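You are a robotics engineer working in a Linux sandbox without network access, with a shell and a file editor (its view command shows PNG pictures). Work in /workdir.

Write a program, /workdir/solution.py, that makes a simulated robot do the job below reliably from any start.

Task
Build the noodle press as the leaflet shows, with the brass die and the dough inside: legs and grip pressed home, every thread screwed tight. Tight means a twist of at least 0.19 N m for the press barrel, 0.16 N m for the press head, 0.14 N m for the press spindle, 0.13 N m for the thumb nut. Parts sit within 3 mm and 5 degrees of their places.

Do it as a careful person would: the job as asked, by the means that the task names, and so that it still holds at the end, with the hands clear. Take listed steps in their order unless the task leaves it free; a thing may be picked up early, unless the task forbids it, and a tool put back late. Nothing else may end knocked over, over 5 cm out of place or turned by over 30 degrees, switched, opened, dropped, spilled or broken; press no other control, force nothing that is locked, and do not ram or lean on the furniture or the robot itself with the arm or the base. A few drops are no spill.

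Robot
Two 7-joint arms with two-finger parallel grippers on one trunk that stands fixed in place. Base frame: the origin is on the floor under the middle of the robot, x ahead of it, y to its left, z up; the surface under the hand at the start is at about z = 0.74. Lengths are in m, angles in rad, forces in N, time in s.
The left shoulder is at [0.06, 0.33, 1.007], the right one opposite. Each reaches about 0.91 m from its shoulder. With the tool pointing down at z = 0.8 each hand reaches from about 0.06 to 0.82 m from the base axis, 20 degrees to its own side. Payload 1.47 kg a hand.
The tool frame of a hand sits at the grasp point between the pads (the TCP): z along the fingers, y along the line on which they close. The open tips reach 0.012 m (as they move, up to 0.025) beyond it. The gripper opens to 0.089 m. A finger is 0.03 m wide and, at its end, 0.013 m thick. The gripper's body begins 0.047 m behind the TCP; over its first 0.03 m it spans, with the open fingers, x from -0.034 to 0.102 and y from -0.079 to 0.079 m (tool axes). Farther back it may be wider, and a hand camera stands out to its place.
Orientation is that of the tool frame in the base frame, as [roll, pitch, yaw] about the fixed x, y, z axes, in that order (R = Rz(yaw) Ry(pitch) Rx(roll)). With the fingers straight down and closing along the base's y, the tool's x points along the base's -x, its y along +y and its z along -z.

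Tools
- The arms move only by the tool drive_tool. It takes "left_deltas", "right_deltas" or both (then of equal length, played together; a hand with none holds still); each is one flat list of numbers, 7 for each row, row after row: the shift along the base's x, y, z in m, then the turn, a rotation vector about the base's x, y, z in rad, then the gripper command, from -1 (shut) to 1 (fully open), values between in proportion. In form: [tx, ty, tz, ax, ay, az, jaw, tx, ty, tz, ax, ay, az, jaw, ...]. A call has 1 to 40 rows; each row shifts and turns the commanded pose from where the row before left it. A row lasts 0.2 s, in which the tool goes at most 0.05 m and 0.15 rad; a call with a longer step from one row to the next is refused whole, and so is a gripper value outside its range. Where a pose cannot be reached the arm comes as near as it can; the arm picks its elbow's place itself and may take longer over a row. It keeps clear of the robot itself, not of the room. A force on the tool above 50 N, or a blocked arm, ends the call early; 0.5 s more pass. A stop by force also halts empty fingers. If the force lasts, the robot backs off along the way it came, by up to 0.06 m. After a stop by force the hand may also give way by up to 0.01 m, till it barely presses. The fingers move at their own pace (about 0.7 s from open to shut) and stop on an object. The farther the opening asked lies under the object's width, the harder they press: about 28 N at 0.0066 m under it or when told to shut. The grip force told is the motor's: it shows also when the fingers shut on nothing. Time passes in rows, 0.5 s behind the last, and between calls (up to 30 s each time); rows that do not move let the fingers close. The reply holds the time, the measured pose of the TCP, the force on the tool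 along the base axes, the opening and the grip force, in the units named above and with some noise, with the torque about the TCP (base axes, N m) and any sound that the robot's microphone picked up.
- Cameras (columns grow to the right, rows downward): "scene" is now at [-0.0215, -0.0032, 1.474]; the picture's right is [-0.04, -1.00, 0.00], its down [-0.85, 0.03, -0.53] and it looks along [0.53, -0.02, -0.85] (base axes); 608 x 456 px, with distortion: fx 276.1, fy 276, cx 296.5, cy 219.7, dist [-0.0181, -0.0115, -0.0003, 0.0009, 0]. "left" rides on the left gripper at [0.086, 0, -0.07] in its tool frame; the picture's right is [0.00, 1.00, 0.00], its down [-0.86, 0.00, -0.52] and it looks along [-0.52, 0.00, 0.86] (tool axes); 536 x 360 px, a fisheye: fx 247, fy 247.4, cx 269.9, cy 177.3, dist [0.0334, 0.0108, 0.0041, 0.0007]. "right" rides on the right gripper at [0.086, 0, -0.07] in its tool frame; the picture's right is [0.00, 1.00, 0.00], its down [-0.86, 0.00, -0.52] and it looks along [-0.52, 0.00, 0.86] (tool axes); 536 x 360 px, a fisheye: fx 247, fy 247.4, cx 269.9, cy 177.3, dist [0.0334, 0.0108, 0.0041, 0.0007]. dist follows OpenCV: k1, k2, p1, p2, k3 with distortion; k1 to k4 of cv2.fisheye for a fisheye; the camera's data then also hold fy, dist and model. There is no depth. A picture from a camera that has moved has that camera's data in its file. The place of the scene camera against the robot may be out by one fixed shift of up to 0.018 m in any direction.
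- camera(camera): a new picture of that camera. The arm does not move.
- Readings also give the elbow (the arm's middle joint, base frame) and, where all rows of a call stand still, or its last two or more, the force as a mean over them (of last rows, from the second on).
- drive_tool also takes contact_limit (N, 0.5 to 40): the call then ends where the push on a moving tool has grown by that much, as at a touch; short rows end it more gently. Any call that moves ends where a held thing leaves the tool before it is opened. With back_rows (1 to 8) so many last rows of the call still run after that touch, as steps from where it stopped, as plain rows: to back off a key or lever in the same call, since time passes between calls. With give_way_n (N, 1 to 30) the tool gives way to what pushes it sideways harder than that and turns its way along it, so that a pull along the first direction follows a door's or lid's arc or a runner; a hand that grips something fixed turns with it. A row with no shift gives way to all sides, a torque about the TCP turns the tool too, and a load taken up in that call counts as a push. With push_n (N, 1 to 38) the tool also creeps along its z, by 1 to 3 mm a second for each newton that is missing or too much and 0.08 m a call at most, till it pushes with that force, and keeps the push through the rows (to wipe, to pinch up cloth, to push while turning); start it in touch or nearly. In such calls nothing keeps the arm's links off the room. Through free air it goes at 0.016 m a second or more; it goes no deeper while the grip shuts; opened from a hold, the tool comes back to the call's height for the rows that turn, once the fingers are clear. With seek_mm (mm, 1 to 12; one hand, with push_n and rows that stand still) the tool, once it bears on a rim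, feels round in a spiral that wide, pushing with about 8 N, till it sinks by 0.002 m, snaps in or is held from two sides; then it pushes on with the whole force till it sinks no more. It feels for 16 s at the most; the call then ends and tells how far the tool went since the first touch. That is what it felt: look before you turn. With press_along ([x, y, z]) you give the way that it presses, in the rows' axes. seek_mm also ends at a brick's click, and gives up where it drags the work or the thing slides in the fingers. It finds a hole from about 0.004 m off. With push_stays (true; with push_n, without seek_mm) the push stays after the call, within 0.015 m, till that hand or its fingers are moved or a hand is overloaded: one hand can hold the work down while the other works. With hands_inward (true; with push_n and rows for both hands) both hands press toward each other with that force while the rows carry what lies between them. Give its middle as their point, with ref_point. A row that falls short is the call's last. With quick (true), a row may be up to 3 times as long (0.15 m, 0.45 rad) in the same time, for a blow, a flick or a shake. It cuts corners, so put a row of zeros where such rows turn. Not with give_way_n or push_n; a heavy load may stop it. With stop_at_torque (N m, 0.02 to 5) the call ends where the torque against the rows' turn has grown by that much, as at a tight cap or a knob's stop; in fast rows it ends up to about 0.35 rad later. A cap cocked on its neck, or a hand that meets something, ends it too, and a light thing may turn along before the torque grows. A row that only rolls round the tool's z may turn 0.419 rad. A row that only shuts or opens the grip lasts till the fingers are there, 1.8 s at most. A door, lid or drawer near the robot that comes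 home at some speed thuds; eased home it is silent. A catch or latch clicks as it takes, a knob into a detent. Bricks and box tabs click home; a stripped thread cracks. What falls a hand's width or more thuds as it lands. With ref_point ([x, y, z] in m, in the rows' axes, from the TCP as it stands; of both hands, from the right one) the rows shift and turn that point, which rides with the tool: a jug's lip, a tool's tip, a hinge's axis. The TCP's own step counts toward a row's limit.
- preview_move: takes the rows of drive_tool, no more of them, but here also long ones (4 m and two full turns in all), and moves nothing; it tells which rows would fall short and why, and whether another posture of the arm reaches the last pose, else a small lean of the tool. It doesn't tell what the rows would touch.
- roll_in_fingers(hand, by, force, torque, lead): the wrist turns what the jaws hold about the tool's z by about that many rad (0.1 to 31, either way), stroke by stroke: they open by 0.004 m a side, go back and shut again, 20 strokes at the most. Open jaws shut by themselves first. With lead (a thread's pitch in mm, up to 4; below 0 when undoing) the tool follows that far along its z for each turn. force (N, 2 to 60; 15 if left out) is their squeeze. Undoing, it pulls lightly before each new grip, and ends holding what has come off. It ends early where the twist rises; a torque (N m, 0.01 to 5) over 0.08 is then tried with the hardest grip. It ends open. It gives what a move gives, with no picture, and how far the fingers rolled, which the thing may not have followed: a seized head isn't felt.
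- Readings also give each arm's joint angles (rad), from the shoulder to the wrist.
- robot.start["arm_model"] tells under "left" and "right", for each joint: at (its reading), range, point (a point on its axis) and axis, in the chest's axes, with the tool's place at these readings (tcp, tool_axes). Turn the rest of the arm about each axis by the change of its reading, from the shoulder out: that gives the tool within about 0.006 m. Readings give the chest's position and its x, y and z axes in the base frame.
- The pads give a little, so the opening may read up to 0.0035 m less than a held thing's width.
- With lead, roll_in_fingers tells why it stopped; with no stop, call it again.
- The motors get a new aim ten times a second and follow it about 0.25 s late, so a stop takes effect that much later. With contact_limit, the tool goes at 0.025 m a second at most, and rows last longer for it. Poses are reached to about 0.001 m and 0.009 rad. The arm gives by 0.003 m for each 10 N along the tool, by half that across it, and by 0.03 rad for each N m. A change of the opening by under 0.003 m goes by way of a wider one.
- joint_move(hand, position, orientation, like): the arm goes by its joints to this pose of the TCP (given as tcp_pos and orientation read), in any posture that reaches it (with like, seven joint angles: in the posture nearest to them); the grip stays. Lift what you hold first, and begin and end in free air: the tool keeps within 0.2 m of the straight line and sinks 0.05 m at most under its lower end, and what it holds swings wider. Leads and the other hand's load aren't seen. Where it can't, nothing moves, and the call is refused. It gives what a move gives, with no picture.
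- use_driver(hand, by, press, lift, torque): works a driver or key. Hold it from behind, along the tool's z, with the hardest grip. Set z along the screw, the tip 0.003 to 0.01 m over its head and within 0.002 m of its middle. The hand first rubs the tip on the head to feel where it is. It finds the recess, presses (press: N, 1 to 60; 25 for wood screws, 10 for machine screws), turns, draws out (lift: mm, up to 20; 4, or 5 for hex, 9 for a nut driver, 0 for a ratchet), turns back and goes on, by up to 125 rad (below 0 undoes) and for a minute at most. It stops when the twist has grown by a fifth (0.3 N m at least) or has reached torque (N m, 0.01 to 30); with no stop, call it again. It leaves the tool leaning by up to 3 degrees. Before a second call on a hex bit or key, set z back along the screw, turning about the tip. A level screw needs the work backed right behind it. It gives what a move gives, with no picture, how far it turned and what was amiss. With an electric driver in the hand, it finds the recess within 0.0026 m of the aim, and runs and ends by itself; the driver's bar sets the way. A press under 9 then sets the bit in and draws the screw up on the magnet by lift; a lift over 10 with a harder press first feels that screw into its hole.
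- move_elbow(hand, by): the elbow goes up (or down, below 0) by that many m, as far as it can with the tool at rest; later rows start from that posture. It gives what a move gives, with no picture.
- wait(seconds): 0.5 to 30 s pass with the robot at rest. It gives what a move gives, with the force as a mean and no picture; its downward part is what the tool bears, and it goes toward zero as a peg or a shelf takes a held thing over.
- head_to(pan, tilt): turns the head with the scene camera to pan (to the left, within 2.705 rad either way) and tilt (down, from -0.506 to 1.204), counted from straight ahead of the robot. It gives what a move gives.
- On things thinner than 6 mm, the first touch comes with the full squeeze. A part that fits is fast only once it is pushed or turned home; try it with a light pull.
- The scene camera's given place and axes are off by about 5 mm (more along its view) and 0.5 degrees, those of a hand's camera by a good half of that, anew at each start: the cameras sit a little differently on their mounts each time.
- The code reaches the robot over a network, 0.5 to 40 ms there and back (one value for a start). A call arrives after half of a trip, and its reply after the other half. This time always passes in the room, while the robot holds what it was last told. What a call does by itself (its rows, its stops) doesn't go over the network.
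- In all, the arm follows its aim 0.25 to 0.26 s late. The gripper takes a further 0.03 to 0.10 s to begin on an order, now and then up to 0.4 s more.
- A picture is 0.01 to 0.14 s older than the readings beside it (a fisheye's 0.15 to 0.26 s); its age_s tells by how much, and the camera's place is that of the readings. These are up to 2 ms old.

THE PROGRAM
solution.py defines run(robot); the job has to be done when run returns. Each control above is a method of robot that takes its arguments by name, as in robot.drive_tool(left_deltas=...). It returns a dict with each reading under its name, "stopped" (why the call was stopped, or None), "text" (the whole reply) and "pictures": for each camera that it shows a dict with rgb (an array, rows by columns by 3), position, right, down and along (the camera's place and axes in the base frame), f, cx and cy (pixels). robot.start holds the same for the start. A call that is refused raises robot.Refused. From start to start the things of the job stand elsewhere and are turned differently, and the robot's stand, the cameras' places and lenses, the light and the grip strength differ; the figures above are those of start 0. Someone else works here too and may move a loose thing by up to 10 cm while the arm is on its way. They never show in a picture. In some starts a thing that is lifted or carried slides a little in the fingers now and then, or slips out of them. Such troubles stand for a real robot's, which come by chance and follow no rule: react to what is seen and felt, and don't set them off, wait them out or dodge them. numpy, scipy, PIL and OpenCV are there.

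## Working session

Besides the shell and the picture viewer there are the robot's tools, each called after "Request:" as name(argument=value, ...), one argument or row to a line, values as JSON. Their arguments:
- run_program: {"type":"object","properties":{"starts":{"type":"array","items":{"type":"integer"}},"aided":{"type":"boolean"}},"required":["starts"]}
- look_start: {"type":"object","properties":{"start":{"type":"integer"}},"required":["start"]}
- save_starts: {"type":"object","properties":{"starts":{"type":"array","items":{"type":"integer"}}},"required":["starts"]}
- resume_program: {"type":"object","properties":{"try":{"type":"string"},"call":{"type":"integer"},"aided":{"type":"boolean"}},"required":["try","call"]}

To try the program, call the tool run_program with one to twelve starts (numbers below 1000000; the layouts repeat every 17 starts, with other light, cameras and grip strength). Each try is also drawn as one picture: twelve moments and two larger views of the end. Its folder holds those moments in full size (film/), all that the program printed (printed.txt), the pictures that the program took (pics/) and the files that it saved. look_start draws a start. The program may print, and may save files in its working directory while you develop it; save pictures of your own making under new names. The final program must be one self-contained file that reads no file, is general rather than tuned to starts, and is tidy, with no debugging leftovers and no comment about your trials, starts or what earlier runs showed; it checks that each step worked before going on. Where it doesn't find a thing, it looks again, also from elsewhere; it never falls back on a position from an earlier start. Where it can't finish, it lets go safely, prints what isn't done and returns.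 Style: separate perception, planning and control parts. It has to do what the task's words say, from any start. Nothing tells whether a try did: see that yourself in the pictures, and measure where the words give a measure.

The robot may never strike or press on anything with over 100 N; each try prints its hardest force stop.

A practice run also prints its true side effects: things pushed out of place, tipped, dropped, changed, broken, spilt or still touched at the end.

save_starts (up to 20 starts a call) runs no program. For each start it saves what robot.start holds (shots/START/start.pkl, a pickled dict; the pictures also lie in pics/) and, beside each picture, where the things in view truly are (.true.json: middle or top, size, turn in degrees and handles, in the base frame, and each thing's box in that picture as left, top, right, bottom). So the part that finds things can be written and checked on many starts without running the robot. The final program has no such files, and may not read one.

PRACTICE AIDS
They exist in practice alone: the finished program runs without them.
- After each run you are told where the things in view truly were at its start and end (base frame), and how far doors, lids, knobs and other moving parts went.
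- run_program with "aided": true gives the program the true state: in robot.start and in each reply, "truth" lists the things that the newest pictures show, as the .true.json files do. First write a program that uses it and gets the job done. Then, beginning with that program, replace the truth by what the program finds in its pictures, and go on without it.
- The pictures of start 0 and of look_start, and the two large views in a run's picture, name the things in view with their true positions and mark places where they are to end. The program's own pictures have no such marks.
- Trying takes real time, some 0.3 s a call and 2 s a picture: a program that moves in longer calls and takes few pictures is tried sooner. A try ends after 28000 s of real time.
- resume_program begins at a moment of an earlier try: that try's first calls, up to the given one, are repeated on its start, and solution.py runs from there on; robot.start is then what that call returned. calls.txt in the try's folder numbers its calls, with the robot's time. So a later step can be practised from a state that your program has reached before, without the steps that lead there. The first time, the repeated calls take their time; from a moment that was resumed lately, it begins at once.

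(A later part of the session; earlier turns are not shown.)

View /workdir/m1.png

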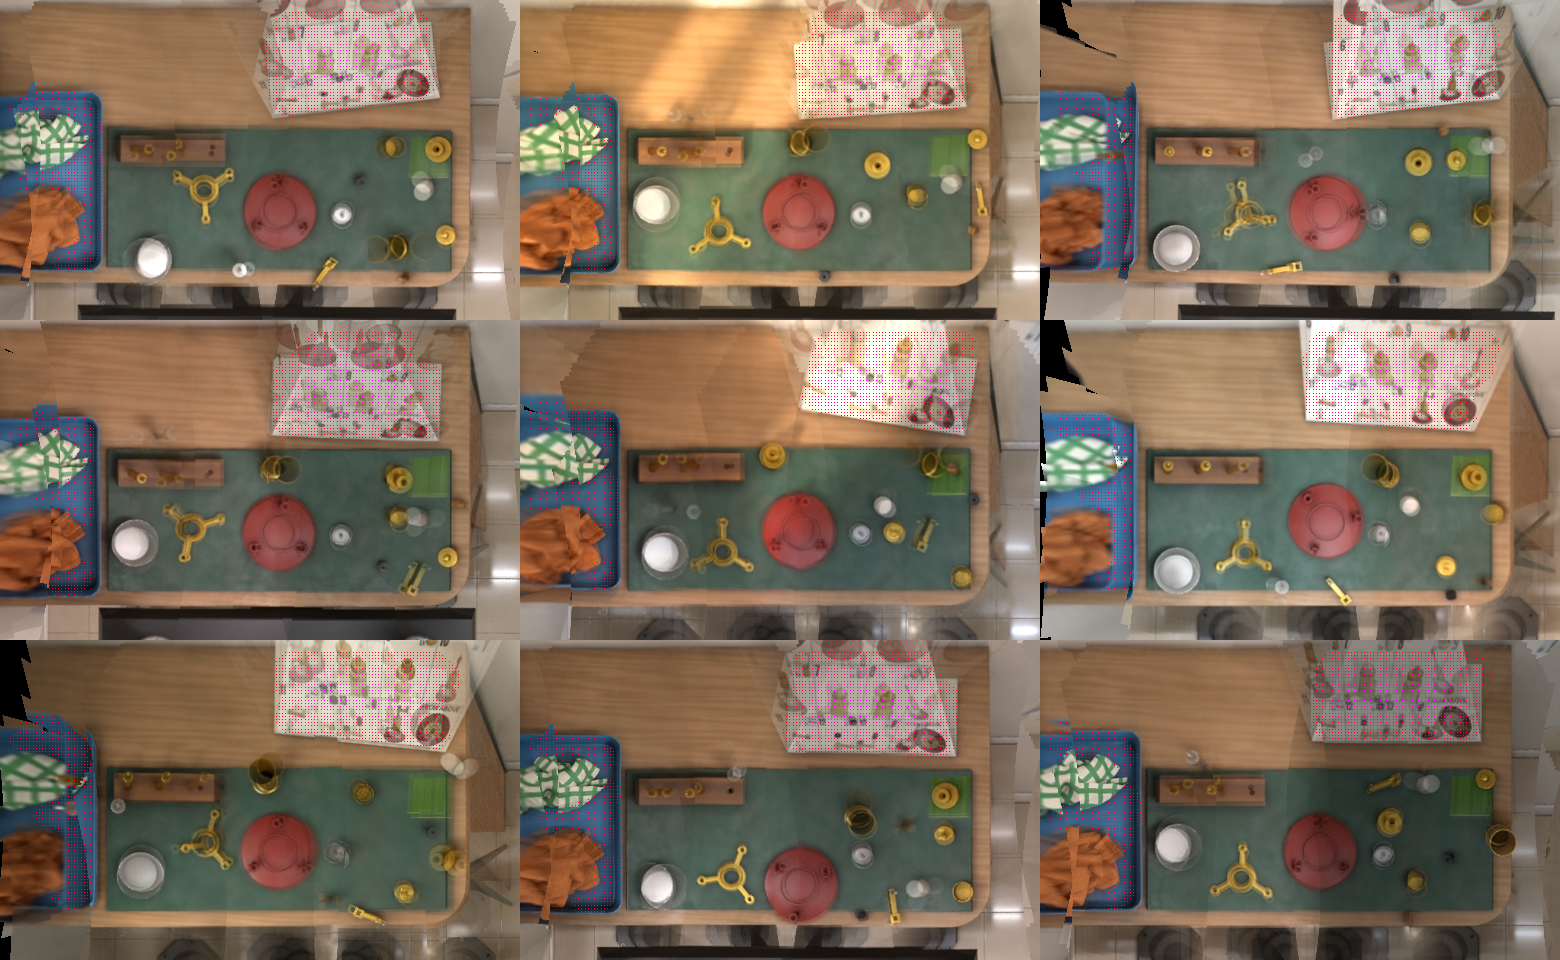

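```bash
cd /workdir && ls && wc -l src/* && cat src/00_head.py src/10_models.py
```

```text
__pycache__
c1.py
c2.py
col.pkl
devlib.py
devtail.py
ds.py
e1.py
e2.py
e3.py
e4.py
eb.py
f1.py
fits.pkl
geo.py
kin.py
m1.png
m2.png
mk.sh
o1.txt
o2.txt
pics
runs
shots
side.py
solution.py
src
start0
starts
t1.py
t2.py
t3.py
t4.py
truths.py
vt.py
   93 src/00_head.py
  244 src/10_models.py
  273 src/20_vision.py
   62 src/30_table.py
  110 src/40_plan.py
   27 src/42_grasp.py
   98 src/50_arm.py
  907 total
"""Builds the noodle press of the leaflet with two arms.

The file has four parts:
  MODELS      the shapes of the parts and of the hand
  PERCEPTION  finds the parts in the hand cameras' pictures and measures their poses
  PLANNING    chooses hands, grasps and arm postures that keep clear of the other things
  CONTROL     moves the arms, carries out the leaflet's steps and checks each one

Lengths are in m and angles in rad; the outlines of the parts are given in mm.
"""
import math

import cv2
import numpy as np
from scipy import ndimage
from scipy.spatial.transform import Rotation

MM = 0.001
UP = np.array([0.0, 0.0, 1.0])
HANDS = ("left", "right")


def turn(vector):
    """The rotation matrix of a rotation vector."""
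    return cv2.Rodrigues(np.asarray(vector, float))[0]


def rotvec(matrix):
    return Rotation.from_matrix(matrix).as_rotvec()


def yaw_turn(angle):
    return turn(angle * UP)


def unit(vector):
    vector = np.asarray(vector, float)
    return vector / (np.linalg.norm(vector, axis=-1, keepdims=True) + 1e-12)


def wrap(angle, period=2 * math.pi):
    return (angle + period / 2) % period - period / 2


def swing(a, b):
    """The least rotation that takes direction a to direction b."""
    axis = np.cross(a, b)
    if np.linalg.norm(axis) < 1e-9:
        return np.eye(3) if np.dot(a, b) > 0 else turn(math.pi * unit(np.cross(a, [0.6, 0.8, 0.1])))
    return turn(unit(axis) * math.atan2(np.linalg.norm(axis), np.dot(a, b)))


class Pose:
    """A place p and an orientation R."""

    def __init__(self, p=(0.0, 0.0, 0.0), R=None):
        self.p = np.array(p, float)
        self.R = np.eye(3) if R is None else np.array(R, float)

    def __matmul__(self, other):
        return Pose(self.p + self.R @ other.p, self.R @ other.R)

    def inverse(self):
        return Pose(-self.R.T @ self.p, self.R.T)

    def apply(self, points):
        return np.asarray(points, float) @ self.R.T + self.p

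    def local(self, points):
        return (np.asarray(points, float) - self.p) @ self.R

    def shifted(self, shift):
        return Pose(self.p + shift, self.R)

    def raised(self, height):
        return Pose(self.p + height * UP, self.R)

    def turned(self, rotation, about):
        return Pose(about + rotation @ (self.p - about), rotation @ self.R)

    @property
    def axis(self):
        return self.R[:, 2]

    @property
    def yaw(self):
        return math.atan2(self.R[1, 0], self.R[0, 0])

    @property
    def tilt(self):
        return math.acos(np.clip(self.R[2, 2], -1, 1))


# ======================================================================================
# MODELS
# ======================================================================================

class Lathe:
    """A turned solid: a closed outline of (radius, height) in mm, counter-clockwise.

    A corner with a third number shows as an edge in pictures, with that weight.
    """

    def __init__(self, outline, at=(0.0, 0.0)):
        self.outline = np.array([corner[:2] for corner in outline], float) * MM
        self.weights = [corner[2] if len(corner) > 2 else 0 for corner in outline]
        self.at = np.array(at, float) * MM
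        radius, (low, high) = self.outline[:, 0].max(), np.sort(self.outline[:, 1])[[0, -1]]
        self.low, self.high = np.r_[self.at - radius, low], np.r_[self.at + radius, high]

    def contains(self, points, margin):
        """Which points lie at least that deep inside."""
        cell = 0.1 * MM
        mirrored = np.vstack([self.outline, self.outline[::-1] * [-1, 1]])
        shift = np.array([self.outline[:, 0].max(), -self.low[2]]) + MM
        section = np.zeros((int((self.high[2] + shift[1] + MM) / cell), int(2 * shift[0] / cell)), np.uint8)
        for half in np.split(mirrored, 2):
            cv2.fillPoly(section, [np.round((half + shift) / cell).astype(np.int32)], 1)
        depth = cv2.distanceTransform(section, cv2.DIST_L2, 5) * cell
        column = (np.hypot(*(points[..., :2] - self.at).T).T + shift[0]) / cell
        row = (points[..., 2] + shift[1]) / cell
        return depth[np.clip(row, 0, len(depth) - 1).astype(int),
                     np.clip(column, 0, depth.shape[1] - 1).astype(int)] > margin

    def edges(self, spacing):
        """Points, tangents and weights along the marked corners."""
        for (radius, height), weight in zip(self.outline, self.weights):
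            if weight:
                count = max(12, int(2 * math.pi * radius / spacing))
                angle = np.arange(count) * 2 * math.pi / count
                cos, sin, one = np.cos(angle), np.sin(angle), np.ones(count)
                yield (np.c_[self.at[0] + radius * cos, self.at[1] + radius * sin, height * one],
                       np.c_[-sin, cos, 0 * one], weight * one)

    def flanks(self, spacing):
        """Rows (x, y, radius, height, slope) along the outer sides, for their outlines."""
        for (r0, z0), (r1, z1) in zip(self.outline, np.roll(self.outline, -1, axis=0)):
            if z1 - z0 > 2.5 * MM:
                count = max(1, int((z1 - z0 - MM) / spacing))
                for share in (np.arange(count) + 0.5) / count:
                    yield (*self.at, r0 + share * (r1 - r0), z0 + share * (z1 - z0), (r1 - r0) / (z1 - z0))

    def surface(self, spacing):
        """Points and outward normals all over the solid."""
        for start, end in zip(self.outline, np.roll(self.outline, -1, axis=0)):
            length = np.linalg.norm(end - start)
            if length < 1e-6 or max(start[0], end[0]) == 0:
                continue
            outward, upward = (end - start)[::-1] * [1, -1] / length
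            rings = max(1, round(length / spacing))
            for share in (np.arange(rings) + 0.5) / rings:
                radius, height = start + share * (end - start)
                count = max(3, round(2 * math.pi * radius * length / rings / spacing ** 2))
                angle = (np.arange(count) + share * 7) * 2 * math.pi / count
                cos, sin, one = np.cos(angle), np.sin(angle), np.ones(count)
                yield (np.c_[self.at[0] + radius * cos, self.at[1] + radius * sin, height * one],
                       np.c_[outward * cos, outward * sin, upward * one])


class Block:
    """A box between two corners in mm, turned by yaw about the part's axis; or a box-shaped hole."""

    def __init__(self, low, high, yaw=0.0, hole=False, weight=1.0):
        self.start, self.end = np.array(low, float) * MM, np.array(high, float) * MM
        self.R, self.hole, self.weight = yaw_turn(yaw), hole, weight
        corners = np.array([np.where([i & 1, i & 2, i & 4], self.end, self.start) for i in range(8)]) @ self.R.T
        self.low, self.high = corners.min(0), corners.max(0)

    def contains(self, points, margin):
        local = points @ self.R
        return ((local > self.start + margin) & (local < self.end - margin)).all(-1)

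    def edges(self, spacing):
        for axis in range(3):
            length = self.end[axis] - self.start[axis]
            count = max(1, int(length / spacing))
            for corner in range(8):
                if not corner >> axis & 1:
                    points = np.tile(np.where([corner & 1, corner & 2, corner & 4], self.end, self.start), (count, 1))
                    points[:, axis] += (np.arange(count) + 0.5) / count * length
                    yield points @ self.R.T, np.tile(self.R[:, axis], (count, 1)), np.full(count, self.weight)

    def flanks(self, spacing):
        return ()

    def surface(self, spacing):
        if self.hole:
            return
        counts = np.maximum(1, np.round((self.end - self.start) / spacing)).astype(int)
        lines = [a + (np.arange(n) + 0.5) / n * (b - a) for a, b, n in zip(self.start, self.end, counts)]
        for axis in range(3):
            for sign, level in ((-1, self.start), (1, self.end)):
                grid = np.meshgrid(*[level[i] if i == axis else lines[i] for i in range(3)])
                points = np.stack(grid, -1).reshape(-1, 3)
                yield points @ self.R.T, np.tile(sign * self.R[:, axis], (len(points), 1))


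class Shape:
    """A part's solid, with its origin in the middle of its foot and z along its axis."""

    def __init__(self, name, colour, solids, period=0.0):
        self.name, self.colour, self.solids = name, colour, solids
        self.period = period    # the turn about z after which it looks alike; 0 for a round part
        self.low = np.min([solid.low for solid in solids], 0)
        self.high = np.max([solid.high for solid in solids], 0)
        self.height = self.high[2]
        self.middle = np.array([0, 0, self.height / 2]) if period < 6 else (self.low + self.high) / 2
        self.cell = max(0.4 * MM, (self.high - self.low).max() / 260)
        self.spacing = float(np.clip((self.high - self.low).max() / 60, 1.3 * MM, 6 * MM))
        self._voxels = None
        self._samples = {}

    def inside(self, points):
        if self._voxels is None:
            self._voxels = self._fill()
        index = ((points - self.low) / self.cell + 1).astype(np.int32)
        return self._voxels[tuple(np.clip(index[..., i], 0, self._voxels.shape[i] - 1) for i in range(3))]

    def _fill(self):
        counts = np.ceil((self.high - self.low) / self.cell).astype(int) + 2
        lines = [self.low[i] + (np.arange(counts[i], dtype=np.float32) - 0.5) * self.cell for i in range(3)]
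        voxels = np.zeros(counts, bool)
        margin = 0.95 * self.cell
        for solid in self.solids:
            box = tuple(slice(*np.searchsorted(lines[i], [solid.low[i] - MM, solid.high[i] + MM])) for i in range(3))
            points = np.stack(np.meshgrid(*[lines[i][box[i]] for i in range(3)], indexing="ij"), -1)
            if getattr(solid, "hole", False):
                voxels[box] &= ~solid.contains(points, -margin)
            else:
                voxels[box] |= solid.contains(points, margin)
        return voxels

    def samples(self, coarse=1):
        """Edge points, tangents, weights, the number of each one's edge, and flank rows."""
        if coarse not in self._samples:
            spacing = self.spacing * coarse
            edges = [edge for solid in self.solids for edge in solid.edges(spacing)]
            points, tangents, weights = (np.concatenate(column) for column in zip(*edges))
            numbers = np.concatenate([np.full(len(edge[0]), i) for i, edge in enumerate(edges)])
            free = ~self.inside(points)
            flanks = np.array([row for solid in self.solids for row in solid.flanks(spacing)]).reshape(-1, 5)
            self._samples[coarse] = points[free], tangents[free], weights[free], numbers[free], flanks
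        return self._samples[coarse]

    def surface(self):
        """Points and outward normals all over the part."""
        if "surface" not in self._samples:
            patches = [patch for solid in self.solids for patch in solid.surface(2 * self.spacing)]
            points, normals = (np.concatenate(column) for column in zip(*patches))
            free = ~self.inside(points + normals * MM)
            self._samples["surface"] = points[free], normals[free]
        return self._samples["surface"]

    def hides(self, points, eye, skip=1.0 * MM):
        """Which points, in the part's frame, its solid hides from the eye."""
        ways = unit(eye - points)
        with np.errstate(divide="ignore", invalid="ignore"):
            near, far = np.sort([(self.low - points) / ways, (self.high - points) / ways], axis=0)
        enter = np.maximum(np.nanmax(near, 1), skip)
        leave = np.minimum(np.nanmin(far, 1), np.linalg.norm(eye - points, axis=1))
        hidden, through = np.zeros(len(points), bool), leave > enter
        if through.any():
            lengths = (leave - enter)[through]
            shares = np.linspace(0, 1, int(np.clip(lengths.max() / (1.2 * MM), 4, 70)), dtype=np.float32)
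            steps = (enter[through, None] + lengths[:, None] * shares).astype(np.float32)
            rays = points[through, None].astype(np.float32) + steps[..., None] * ways[through, None].astype(np.float32)
            hidden[through] = self.inside(rays).any(1)
        return hidden


THIRDS = [i * 2 * math.pi / 3 for i in range(3)]
LEG_CIRCLE = 71.8
LEG_PLACES = [(LEG_CIRCLE * math.cos(a), LEG_CIRCLE * math.sin(a)) for a in THIRDS]
CRANK_ARM = 61.0
CUP = [(0, 0), (23.1, 0, 1), (23.1, 18, 1), (21.6, 18, 1), (21.6, 3, 0.3), (0, 3)]

BASE = Shape("base", "red", [
    Lathe([(0, 0), (92, 0, 0.3), (92, 7.8, 1), (46, 8.3, 0.4), (46, 12.7, 0.6), (43, 12.7, 1), (43, 8.3, 0.4),
           (0, 8.3)]),
    *[Lathe([(5.6, 5), (11.4, 5), (11.4, 8.2, 0.5), (10.7, 25.2, 1), (5.6, 25.2, 1.5)], at) for at in LEG_PLACES]],
    THIRDS[1])
LEG = Shape("leg", "brass", [Lathe([
    (0, 0), (4.6, 0, 1), (4.6, 14.5), (9.1, 14.5, 1), (9.1, 19, 0.3), (7.6, 20), (7.6, 69), (9.1, 70), (9.1, 74.6, 1.5),
    (3.7, 74.6, 0.5), (3.7, 86), (2.2, 89.2, 1), (0, 89.2)])])
DISH = Shape("dish", "steel", [Lathe([(0, 0), (39.8, 0, 0.3), (52, 25.8, 1), (50.5, 25.8), (39, 2, 0.6), (0, 2)])])
COLLAR = Shape("collar", "brass", [
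    Lathe([(19.4, 0, 0.5), (33.8, 0, 0.5), (33.8, 8, 1), (26.8, 8, 0.3), (26.6, 17, 1), (24.5, 17, 1), (24.5, 7.5, 0.3),
           (19.4, 7.5, 1)]),
    *[Block((31, -5.8, 0), (63, 5.8, 7.3), a, weight=0.7) for a in THIRDS],
    *[Lathe([(4.6, 0, 0.3), (11, 0, 0.5), (11, 8, 1), (4.6, 8, 1.5)], at) for at in LEG_PLACES]], THIRDS[1])
DIE = Shape("brass die", "brass", [Lathe(CUP)])
STEEL_DIE = Shape("steel die", "steel", [Lathe(CUP)])
BARREL = Shape("barrel", "brass", [Lathe([
    (28, 0, 1), (31, 0, 1), (31, 12, 1), (27.4, 16, 0.5), (26.4, 65), (26.8, 66), (26.8, 74.8, 1), (24.4, 74.8, 1),
    (24.4, 10, 0.5), (28, 10)])])
DOUGH = Shape("dough", "white", [Lathe([(0, 0), (17, 0.4, 1), (19.4, 3), (19.4, 36), (17.3, 39.6, 1), (0, 40)])])
PISTON = Shape("piston", "brass", [Lathe([
    (0, 0), (23, 0, 1), (23, 11, 1), (7.8, 11.2, 0.5), (7.8, 26.8, 1), (6, 28), (0, 28)])])
HEAD = Shape("head", "brass", [Lathe([
    (28, 0, 1), (30.7, 0, 1), (30.3, 15, 1), (16.1, 17, 0.5), (15.9, 35.2, 1), (6.6, 35.2, 1.5), (6.6, 11, 1), (28, 11)])])
SPINDLE = Shape("spindle", "steel", [
    Lathe([(0, 0), (4.7, 0, 0.5), (5.7, 1), (5.7, 56.5), (14, 56.5, 1), (14, 70.7, 1), (2.8, 70.7), (2.8, 92), (2, 93, 1),
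           (0, 93)]),
    Block((-4.3, -4.3, 70.7), (4.3, 4.3, 81))], math.pi / 2)
CRANK = Shape("crank", "brass", [
    Block((-10.9, -10.9, 0), (10.9, 10.9, 10.8)), Block((10, -5.7, 0), (68.5, 5.7, 10.7)),
    Block((-4.9, -4.9, 0), (4.9, 4.9, 10.8), hole=True),
    Lathe([(0, 9), (3.9, 9), (3.9, 10.7, 0.5), (3.9, 26), (3, 29, 1), (0, 29)], (CRANK_ARM, 0))], 2 * math.pi)
NUT = Shape("thumb nut", "black", [Lathe([
    (3.2, 0, 0.5), (8.4, 0, 1), (8.4, 3.3), (12.7, 3.3, 1), (12.9, 16, 1), (3.2, 16, 1)])])
GRIP = Shape("grip", "wood", [Lathe([
    (4, 0, 1), (8.9, 0, 1), (11.1, 24, 0.3), (9.8, 29), (7, 33, 0.6), (0, 33), (0, 19), (4, 19)])])
RACK = Shape("rack", "brown", [Block((-30, -135, 0), (30, 135, 30))], math.pi)
BOARD = Shape("board", "green", [Block((-175, -430, 0), (175, 430, 10))], math.pi)
LOOSE_PARTS = [BASE, DISH, COLLAR, LEG, LEG, LEG, BARREL, HEAD, PISTON, DIE, CRANK, DOUGH, STEEL_DIE, SPINDLE, NUT, GRIP]

# Each material's colours against the board's green, as a mixture of normal spreads. A row holds the share, then the
# means and the spreads of: log of red over green, log of blue over green, log of brightness.
COLOURS = {
    "green": [(0.93, 0.0, 0.0, 0.0, 0.04, 0.03, 0.14), (0.07, 0.06, -0.02, -0.4, 0.06, 0.06, 0.35)],
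    "leaf": [(1.0, -0.07, -0.45, -0.05, 0.06, 0.14, 0.2)],
    "table": [(0.66, 0.42, -0.19, 0.33, 0.04, 0.04, 0.14), (0.34, 0.37, -0.1, 0.45, 0.05, 0.04, 0.16)],
    "brown": [(0.5, 0.45, -0.14, 0.0, 0.05, 0.05, 0.16), (0.5, 0.52, -0.23, -0.1, 0.04, 0.06, 0.27)],
    "wood": [(0.55, 0.53, -0.41, -0.38, 0.06, 0.08, 0.3), (0.45, 0.48, -0.27, 0.15, 0.06, 0.07, 0.18)],
    "red": [(0.54, 0.89, 0.02, -0.09, 0.13, 0.05, 0.22), (0.46, 0.68, 0.08, 0.15, 0.12, 0.05, 0.17)],
    "brass": [(0.33, 0.41, -0.67, 0.15, 0.06, 0.11, 0.23), (0.27, 0.32, -0.47, 0.44, 0.07, 0.13, 0.32),
              (0.15, 0.6, -1.24, -0.7, 0.08, 0.28, 0.2), (0.15, 0.49, -0.87, -0.31, 0.08, 0.17, 0.2),
              (0.1, 0.3, -0.85, -0.7, 0.1, 0.3, 0.25)],
    "steel": [(0.7, 0.22, 0.05, 0.44, 0.045, 0.05, 0.22), (0.15, 0.18, 0.0, -0.05, 0.06, 0.06, 0.26),
              (0.15, 0.16, 0.11, 0.99, 0.05, 0.04, 0.24)],
    "white": [(0.65, 0.2, 0.06, 0.93, 0.04, 0.04, 0.18), (0.35, 0.2, 0.0, 0.35, 0.045, 0.05, 0.28)],
    "black": [(0.7, 0.19, 0.1, -0.2, 0.05, 0.05, 0.25), (0.3, 0.14, 0.04, -0.85, 0.09, 0.06, 0.4)],
    "blue": [(1.0, -0.6, 0.4, 0.1, 0.35, 0.15, 0.4)],
    "other": [(1.0, 0.3, -0.2, 0.0, 0.5, 0.7, 0.9)],
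}
LOOKALIKES = [{"steel", "white", "black"}, {"wood", "brown"}]
```

```bash
cd /workdir && cat src/20_vision.py src/30_table.py
```

```text
# ======================================================================================
# PERCEPTION
# ======================================================================================

def tip_reach(opening):
    """How far the fingertips reach beyond the TCP at this opening."""
    return float(np.interp(opening, [0, 0.012, 0.025, 0.04, 0.055, 0.07, 0.089],
                           [0.0252, 0.0253, 0.0251, 0.0241, 0.0222, 0.0187, 0.0122]))


def finger_boxes(opening):
    """Boxes (low corner, high corner) of the fingers and the gripper's body, in the tool frame."""
    tip, inner = tip_reach(opening), opening / 2
    one_side = [((-0.0155, inner, tip - 0.046), (0.0155, inner + 0.0075, tip)),
                ((-0.009, inner, tip - 0.046), (0.009, inner + 0.013, tip - 0.008)),
                ((-0.015, inner + 0.001, -0.06), (0.015, inner + 0.036, tip - 0.044))]
    boxes = [(np.array(low), np.array(high)) for low, high in one_side]
    boxes += [(np.array([low[0], -high[1], low[2]]), np.array([high[0], -low[1], high[2]])) for low, high in boxes]
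    return boxes + [(np.array([-0.034, -0.058, -0.16]), np.array([0.036, 0.058, -0.045]))]


class Mount:
    """What is learnt about a hand camera."""

    def __init__(self):
        self.fix = Pose()       # the correction of its given pose, in its own axes
        self.green = None       # the board's colour as it shows it

    def balance(self, views):
        colours = np.vstack([view.colours()[::3, ::3].reshape(-1, 3) for view in views])
        colours = colours[(colours[:, 0] < -0.04) & (np.abs(colours[:, 1] + 0.17) < 0.2) & (colours[:, 2] > 3)]
        self.green = np.median(colours, 0)
        for _ in range(4):
            self.green = np.median(colours[(np.abs(colours - self.green) < [0.08, 0.08, 0.5]).all(1)], 0)


def lookalikes(colour):
    return next((group for group in LOOKALIKES if colour in group), {colour})


class View:
    """One picture of a hand camera."""

    def __init__(self, picture, tool, opening, mount):
        self.rgb, self.tool, self.opening, self.mount = picture["rgb"], tool, opening, mount
        axes = np.array([picture["right"], picture["down"], picture["along"]]).T
        self.given = Pose(picture["position"], Rotation.from_matrix(axes).as_matrix())
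        self.focal = np.array([picture["f"], picture["fy"]])
        self.centre = np.array([picture["cx"], picture["cy"]])
        self.dist = np.array(picture["dist"])
        self.size = np.array(self.rgb.shape[1::-1])
        # Brightness and two colour differences, on a scale on which shade counts little.
        red, green, blue = np.moveaxis(np.sqrt(self.rgb.astype(np.float32) + 6), 2, 0)
        self.tone = np.dstack([0.3 * red + 0.55 * green + 0.15 * blue,
                               cv2.GaussianBlur(0.9 * (red - green), None, 0.6),
                               cv2.GaussianBlur(0.6 * ((red + green) / 2 - blue), None, 0.6)])
        self._likelihoods = self._open = None

    @property
    def camera(self):
        return self.given @ self.mount.fix

    def _bend(self, angle):
        square = angle * angle
        k = self.dist
        return 1 + square * (k[0] + square * (k[1] + square * (k[2] + square * k[3])))

    def project(self, points):
        local = self.camera.local(points)
        off = np.hypot(local[..., 0], local[..., 1]) + 1e-12
        angle = np.minimum(np.arctan2(off, local[..., 2]), 1.5)
        return local[..., :2] * (angle * self._bend(angle) / off)[..., None] * self.focal + self.centre

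    def rays(self, pixels):
        flat = (np.asarray(pixels, float) - self.centre) / self.focal
        bent = np.linalg.norm(flat, axis=-1, keepdims=True) + 1e-12
        angle = bent
        for _ in range(8):
            angle = bent / self._bend(angle)
        return np.concatenate([flat / bent * np.sin(angle), np.cos(angle)], -1) @ self.camera.R.T

    def on_level(self, pixels, height):
        """Where the rays of these pixels meet the level at that height."""
        rays, eye = self.rays(pixels), self.camera.p
        return eye + rays * ((height - eye[2]) / np.minimum(rays[..., 2:], -1e-3))

    def sees(self, points, border=4):
        """Which points lie in the picture and are not behind the hand."""
        pixels = self.project(points)
        seen = ((pixels > border) & (pixels < self.size - 1 - border)).all(-1)
        seen &= np.linalg.norm((pixels - self.centre) / self.focal, axis=-1) < 1.08
        eye = self.tool.local(self.camera.p)
        ways = self.tool.local(points) - eye
        ways[np.abs(ways) < 1e-9] = 1e-9
        for low, high in finger_boxes(self.opening):
            a, b = (low - 0.0007 - eye) / ways, (high + 0.0007 - eye) / ways
            enter, leave = np.minimum(a, b).max(-1), np.maximum(a, b).min(-1)
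            seen &= ~((enter < leave) & (enter < 1) & (leave > 0))
        return seen

    def open_pixels(self):
        """1 where the picture shows the room, 0 where it shows the hand or the lens's rim."""
        if self._open is None:
            pixels = np.stack(np.meshgrid(*[np.arange(1.5, size, 4) for size in self.size]), -1)
            seen = self.sees(self.camera.p + self.rays(pixels), 0).astype(np.float32)
            self._open = cv2.resize(cv2.erode(seen, np.ones((3, 3))), tuple(self.size), interpolation=cv2.INTER_NEAREST)
        return self._open

    def colours(self):
        logs = np.log(cv2.GaussianBlur(self.rgb.astype(np.float32), None, 0.5) + 8)
        return np.dstack([logs[..., 0] - logs[..., 1], logs[..., 2] - logs[..., 1], logs.mean(2)])

    def chance(self, colour):
        """For each pixel, the chance that it shows this material rather than one that looks different."""
        if self._likelihoods is None:
            planes = np.moveaxis(self.colours() - self.mount.green, 2, 0).astype(np.float32)
            self._likelihoods = {
                name: sum(row[0] / math.prod(row[4:]) * np.exp(-0.5 * sum(
                    ((plane - mean) / spread) ** 2 for plane, mean, spread in zip(planes, row[1:4], row[4:])))
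                    for row in rows) for name, rows in COLOURS.items()}
        own = self._likelihoods[colour]
        rivals = sum(value for name, value in self._likelihoods.items() if name not in lookalikes(colour))
        return own / (own + rivals + 1e-3)

    @staticmethod
    def sample(image, pixels, border=cv2.BORDER_REPLICATE):
        pixels = pixels.astype(np.float32)
        return cv2.remap(image, pixels[..., 0], pixels[..., 1], cv2.INTER_LINEAR, borderMode=border)


class Body:
    """A part at a pose."""

    def __init__(self, shape, pose, covers=()):
        self.shape, self.pose = shape, pose
        self.covers = list(covers)      # other bodies that may hide some of it
        self.support = 0.0              # how well the pictures bear the pose out, 0 to 1

    @property
    def middle(self):
        return self.pose.apply(self.shape.middle)

    @property
    def top(self):
        return self.pose.apply([0, 0, self.shape.height])

    def points(self):
        return self.pose.apply(self.shape.surface()[0])

    def visible(self, view, local):
        """Which of these points of the part the view shows."""
        points = self.pose.apply(local)
        seen = view.sees(points)
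        eye = view.camera.p
        for body in [self] + self.covers:
            if seen.any():
                seen[seen] = ~body.shape.hides(body.pose.local(points[seen]), body.pose.local(eye))
        return seen

    def outline(self, view, coarse=1):
        """The points, tangents, weights and edge numbers of the edges that the view shows, in the part's frame."""
        points, tangents, weights, numbers, flanks = self.shape.samples(coarse)
        eye = self.pose.local(view.camera.p)
        x, y, radius, height, slope = flanks.T
        cos = (radius + slope * (eye[2] - height)) / (np.hypot(eye[0] - x, eye[1] - y) + 1e-9)
        grazed = np.abs(cos) < 0.98
        x, y, radius, height, slope, cos = (column[grazed] for column in (x, y, radius, height, slope, cos))
        for side in (-1, 1):
            angle = np.arctan2(eye[1] - y, eye[0] - x) + side * np.arccos(cos)
            out = np.c_[np.cos(angle), np.sin(angle)]
            points = np.vstack([points, np.c_[x + radius * out[:, 0], y + radius * out[:, 1], height]])
            tangents = np.vstack([tangents, unit(np.c_[slope[:, None] * out, np.ones(len(x))])])
            weights, numbers = np.r_[weights, np.ones(len(x))], np.r_[numbers, -1 - np.flatnonzero(grazed)]
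        seen = self.visible(view, points)
        return points[seen], tangents[seen], weights[seen], numbers[seen]


EDGE_LEVEL = 0.16       # a step in tone per pixel that counts as half an edge


def edge_strength(step):
    return step ** 2 / (step ** 2 + EDGE_LEVEL ** 2)


class Match:
    """The picture's edges next to a body's outline."""

    def __init__(self, view, body, outline, reach):
        local, tangents, weights, self.numbers = outline
        self.points = body.pose.apply(local)
        pixels = view.project(self.points)
        step = 1e-4
        slopes = (view.project(self.points[:, None] + step * np.eye(3)) - pixels[:, None]) / step
        along = np.einsum("nk,nkp->np", tangents @ body.pose.R.T, slopes)
        length = np.linalg.norm(along, axis=1) * body.shape.spacing
        along = unit(along)
        normals = np.c_[-along[:, 1], along[:, 0]]
        self.pixels, self.normals = pixels, normals
        self.slopes = np.einsum("nkp,np->nk", slopes, normals)     # pixels across the edge for a shift in space
        self.weights = weights * np.minimum(length, 3.0) / 3.0

        offsets = np.arange(-2.5 * reach - 1.5, 2.5 * reach + 1.6, 0.5)
        across = pixels[:, None] + offsets[:, None] * normals[:, None]
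        tone = sum(view.sample(view.tone, across + side * along[:, None]) for side in (-1, 0, 1)) / 3
        steps = np.linalg.norm(tone[:, 3:] - tone[:, :-3], axis=2) / 1.5
        before, here, after = steps[:, :-2], steps[:, 1:-1], steps[:, 2:]
        peaks = (here >= before) & (here > after)
        where = offsets[1:-4] + 1.25 + 0.25 * (before - after) / np.minimum(before - 2 * here + after, -1e-6) * peaks
        strength = peaks * edge_strength(here)
        odds = strength * (0.5 + np.sqrt(here)) * np.exp(-0.5 * (where / reach) ** 2)
        total = odds.sum(1)
        self.offsets = (odds * where).sum(1) / (total + 1e-9)
        self.trust = total / (total + 0.35)
        self.agreement = (strength * np.exp(-0.5 * (where / 0.8) ** 2)).max(1)


def stiffness(shift, spin, axes=np.eye(3)):
    """The weight matrix that ties a pose to its guess, from the spreads expected along and about these axes."""
    basis = np.kron(np.eye(2), axes)
    return basis @ np.diag(1 / np.r_[shift, spin] ** 2) @ basis.T


STANDING = stiffness([0.02, 0.02, 1e-5], [1e-4, 1e-4, 0.3])
NEARLY_STANDING = stiffness([0.02, 0.02, 0.002], [0.03, 0.03, 0.3])
FREE = stiffness([0.01, 0.01, 0.005], [0.3, 0.3, 0.3])
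MOUNT_TIE = stiffness([0.004] * 3, [0.006] * 3)


def refine(jobs, reaches=(4, 3, 2, 1.5, 1, 1, 0.8), mounts=(), coarse=1):
    """Fits poses, and camera mounts if given, to the pictures' edges.

    A job is (body, views, tie); the tie holds the body's middle and orientation near those it came with.
    """
    guesses = [(body.middle, body.pose.R) for body, _, _ in jobs]
    size = 6 * (len(jobs) + len(mounts))
    outlines = {}
    for round_, reach in enumerate(reaches):
        matrix, pull = np.zeros((size, size)), np.zeros(size)
        for i, ((body, views, tie), (middle, R)) in enumerate(zip(jobs, guesses)):
            own = np.arange(6 * i, 6 * i + 6)
            matrix[np.ix_(own, own)] += tie
            pull[own] += tie @ np.r_[middle - body.middle, rotvec(R @ body.pose.R.T)]
            agreed = expected = 0.0
            for k, view in enumerate(views):
                if round_ % 3 == 0:
                    outlines[i, k] = body.outline(view, coarse)
                if len(outlines[i, k][0]) < 4:
                    continue
                match = Match(view, body, outlines[i, k], reach)
                agreed += match.weights @ match.agreement
                expected += match.weights.sum()
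                rows, columns = np.c_[match.slopes, np.cross(match.points - body.middle, match.slopes)], own
                if view.mount in mounts:
                    camera, j = view.camera, len(jobs) + mounts.index(view.mount)
                    rows = np.c_[rows, -match.slopes @ camera.R,
                                 -np.cross(match.points - camera.p, match.slopes) @ camera.R]
                    columns = np.r_[own, np.arange(6 * j, 6 * j + 6)]
                weights = match.weights * match.trust / max(0.6, reach / 2) ** 2
                matrix[np.ix_(columns, columns)] += rows.T @ (rows * weights[:, None])
                pull[columns] += rows.T @ (weights * match.offsets)
            body.support = agreed / (expected + 3.0)
        for j, mount in enumerate(mounts, len(jobs)):
            matrix[6 * j:6 * j + 6, 6 * j:6 * j + 6] += MOUNT_TIE
            pull[6 * j:6 * j + 6] -= MOUNT_TIE @ np.r_[mount.fix.p, rotvec(mount.fix.R)]
        steps = np.linalg.solve(matrix, pull).reshape(-1, 6)
        for (body, _, _), step in zip(jobs, steps):
            if not body.shape.period:
                step[3:] -= body.pose.axis * (step[3:] @ body.pose.axis)
            body.pose = body.pose.turned(turn(step[3:]), body.middle).shifted(step[:3])
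        for mount, step in zip(mounts, steps[len(jobs):]):
            mount.fix = mount.fix @ Pose(step[:3], turn(step[3:]))


TABLE = 0.74


def level_grid(low, high, cell, height):
    """Points on a level; rows run along x and columns along y."""
    x, y = np.meshgrid(np.arange(low[0], high[0], cell), np.arange(low[1], high[1], cell), indexing="ij")
    return np.dstack([x, y, np.full(x.shape, height)])


def colour_map(views, colours, points):
    """How much of the views that show these points show one of these colours there."""
    total = weight = 0.0
    for view in views:
        pixels = view.project(points)
        steep = unit(view.camera.p - points)[..., 2] ** 2
        seen = view.sample(view.open_pixels(), pixels, cv2.BORDER_CONSTANT) * steep
        total = total + seen * sum(view.sample(view.chance(colour), pixels) for colour in colours)
        weight = weight + seen
    return total / (weight + 0.1)


def fit_slab(shape, views, points, mask, foot):
    """The body of a long box whose top face is the largest patch of the mask."""
    labels, count = ndimage.label(ndimage.binary_opening(mask, iterations=2))
    if not count:
        return None
    patch = points[labels == 1 + np.bincount(labels.ravel())[1:].argmax()][:, :2]
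    centre, sides, degrees = cv2.minAreaRect((patch / MM).astype(np.float32))
    if abs(max(sides) * MM / (2 * shape.high[1]) - 1) > 0.25:
        return None
    yaw = wrap(math.radians(degrees + 90 * (sides[0] > sides[1])), math.pi)
    body = Body(shape, Pose([centre[0] * MM, centre[1] * MM, foot], yaw_turn(yaw)))
    refine([(body, views, STANDING)], reaches=(4, 4, 3, 3, 2, 1.5, 1))
    return body


def find_board(views):
    points = level_grid((0.1, -0.75), (0.95, 0.8), 0.004, TABLE + BOARD.height)
    return fit_slab(BOARD, views, points, colour_map(views, ("green", "leaf"), points) > 0.4, TABLE)


def find_rack(views, board):
    points = board.pose.apply(level_grid(BOARD.low, BOARD.high, 0.003, BOARD.height + RACK.height))
    mask = ndimage.binary_closing(colour_map(views, ("brown", "table"), points) > 0.55, iterations=3)
    return fit_slab(RACK, views, points, mask, board.top[2])


def find_clutter(views, board):
    """Points on the outer faces of what stands round the board: the leaflet behind it and the tray beside it."""
    cell, faces = 0.008, []
    local = level_grid((-0.3, -0.6), (0.5, 0.7), cell, 0.0)
    points = board.pose.apply(local)
    behind = (local[..., 0] > BOARD.high[0]) & (local[..., 1] > BOARD.low[1] - 0.02)
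    for colours, where, height, slope in ((("white",), behind, 0.28, 2.7), (("blue",), local[..., 0] < 1, 0.08, 8.0)):
        mask = ndimage.binary_closing((colour_map(views, colours, points) > 0.5) & where, iterations=3)
        mask = ndimage.binary_opening(ndimage.binary_fill_holes(mask), iterations=3)
        tops = np.minimum(ndimage.distance_transform_edt(mask) * cell * slope, height)
        lows = ndimage.minimum_filter(tops, 3)
        faces += [points[mask] + (lows + share * (tops - lows))[mask][:, None] * UP for share in (0.1, 0.4, 0.7, 1.0)]
    return np.vstack(faces)
```

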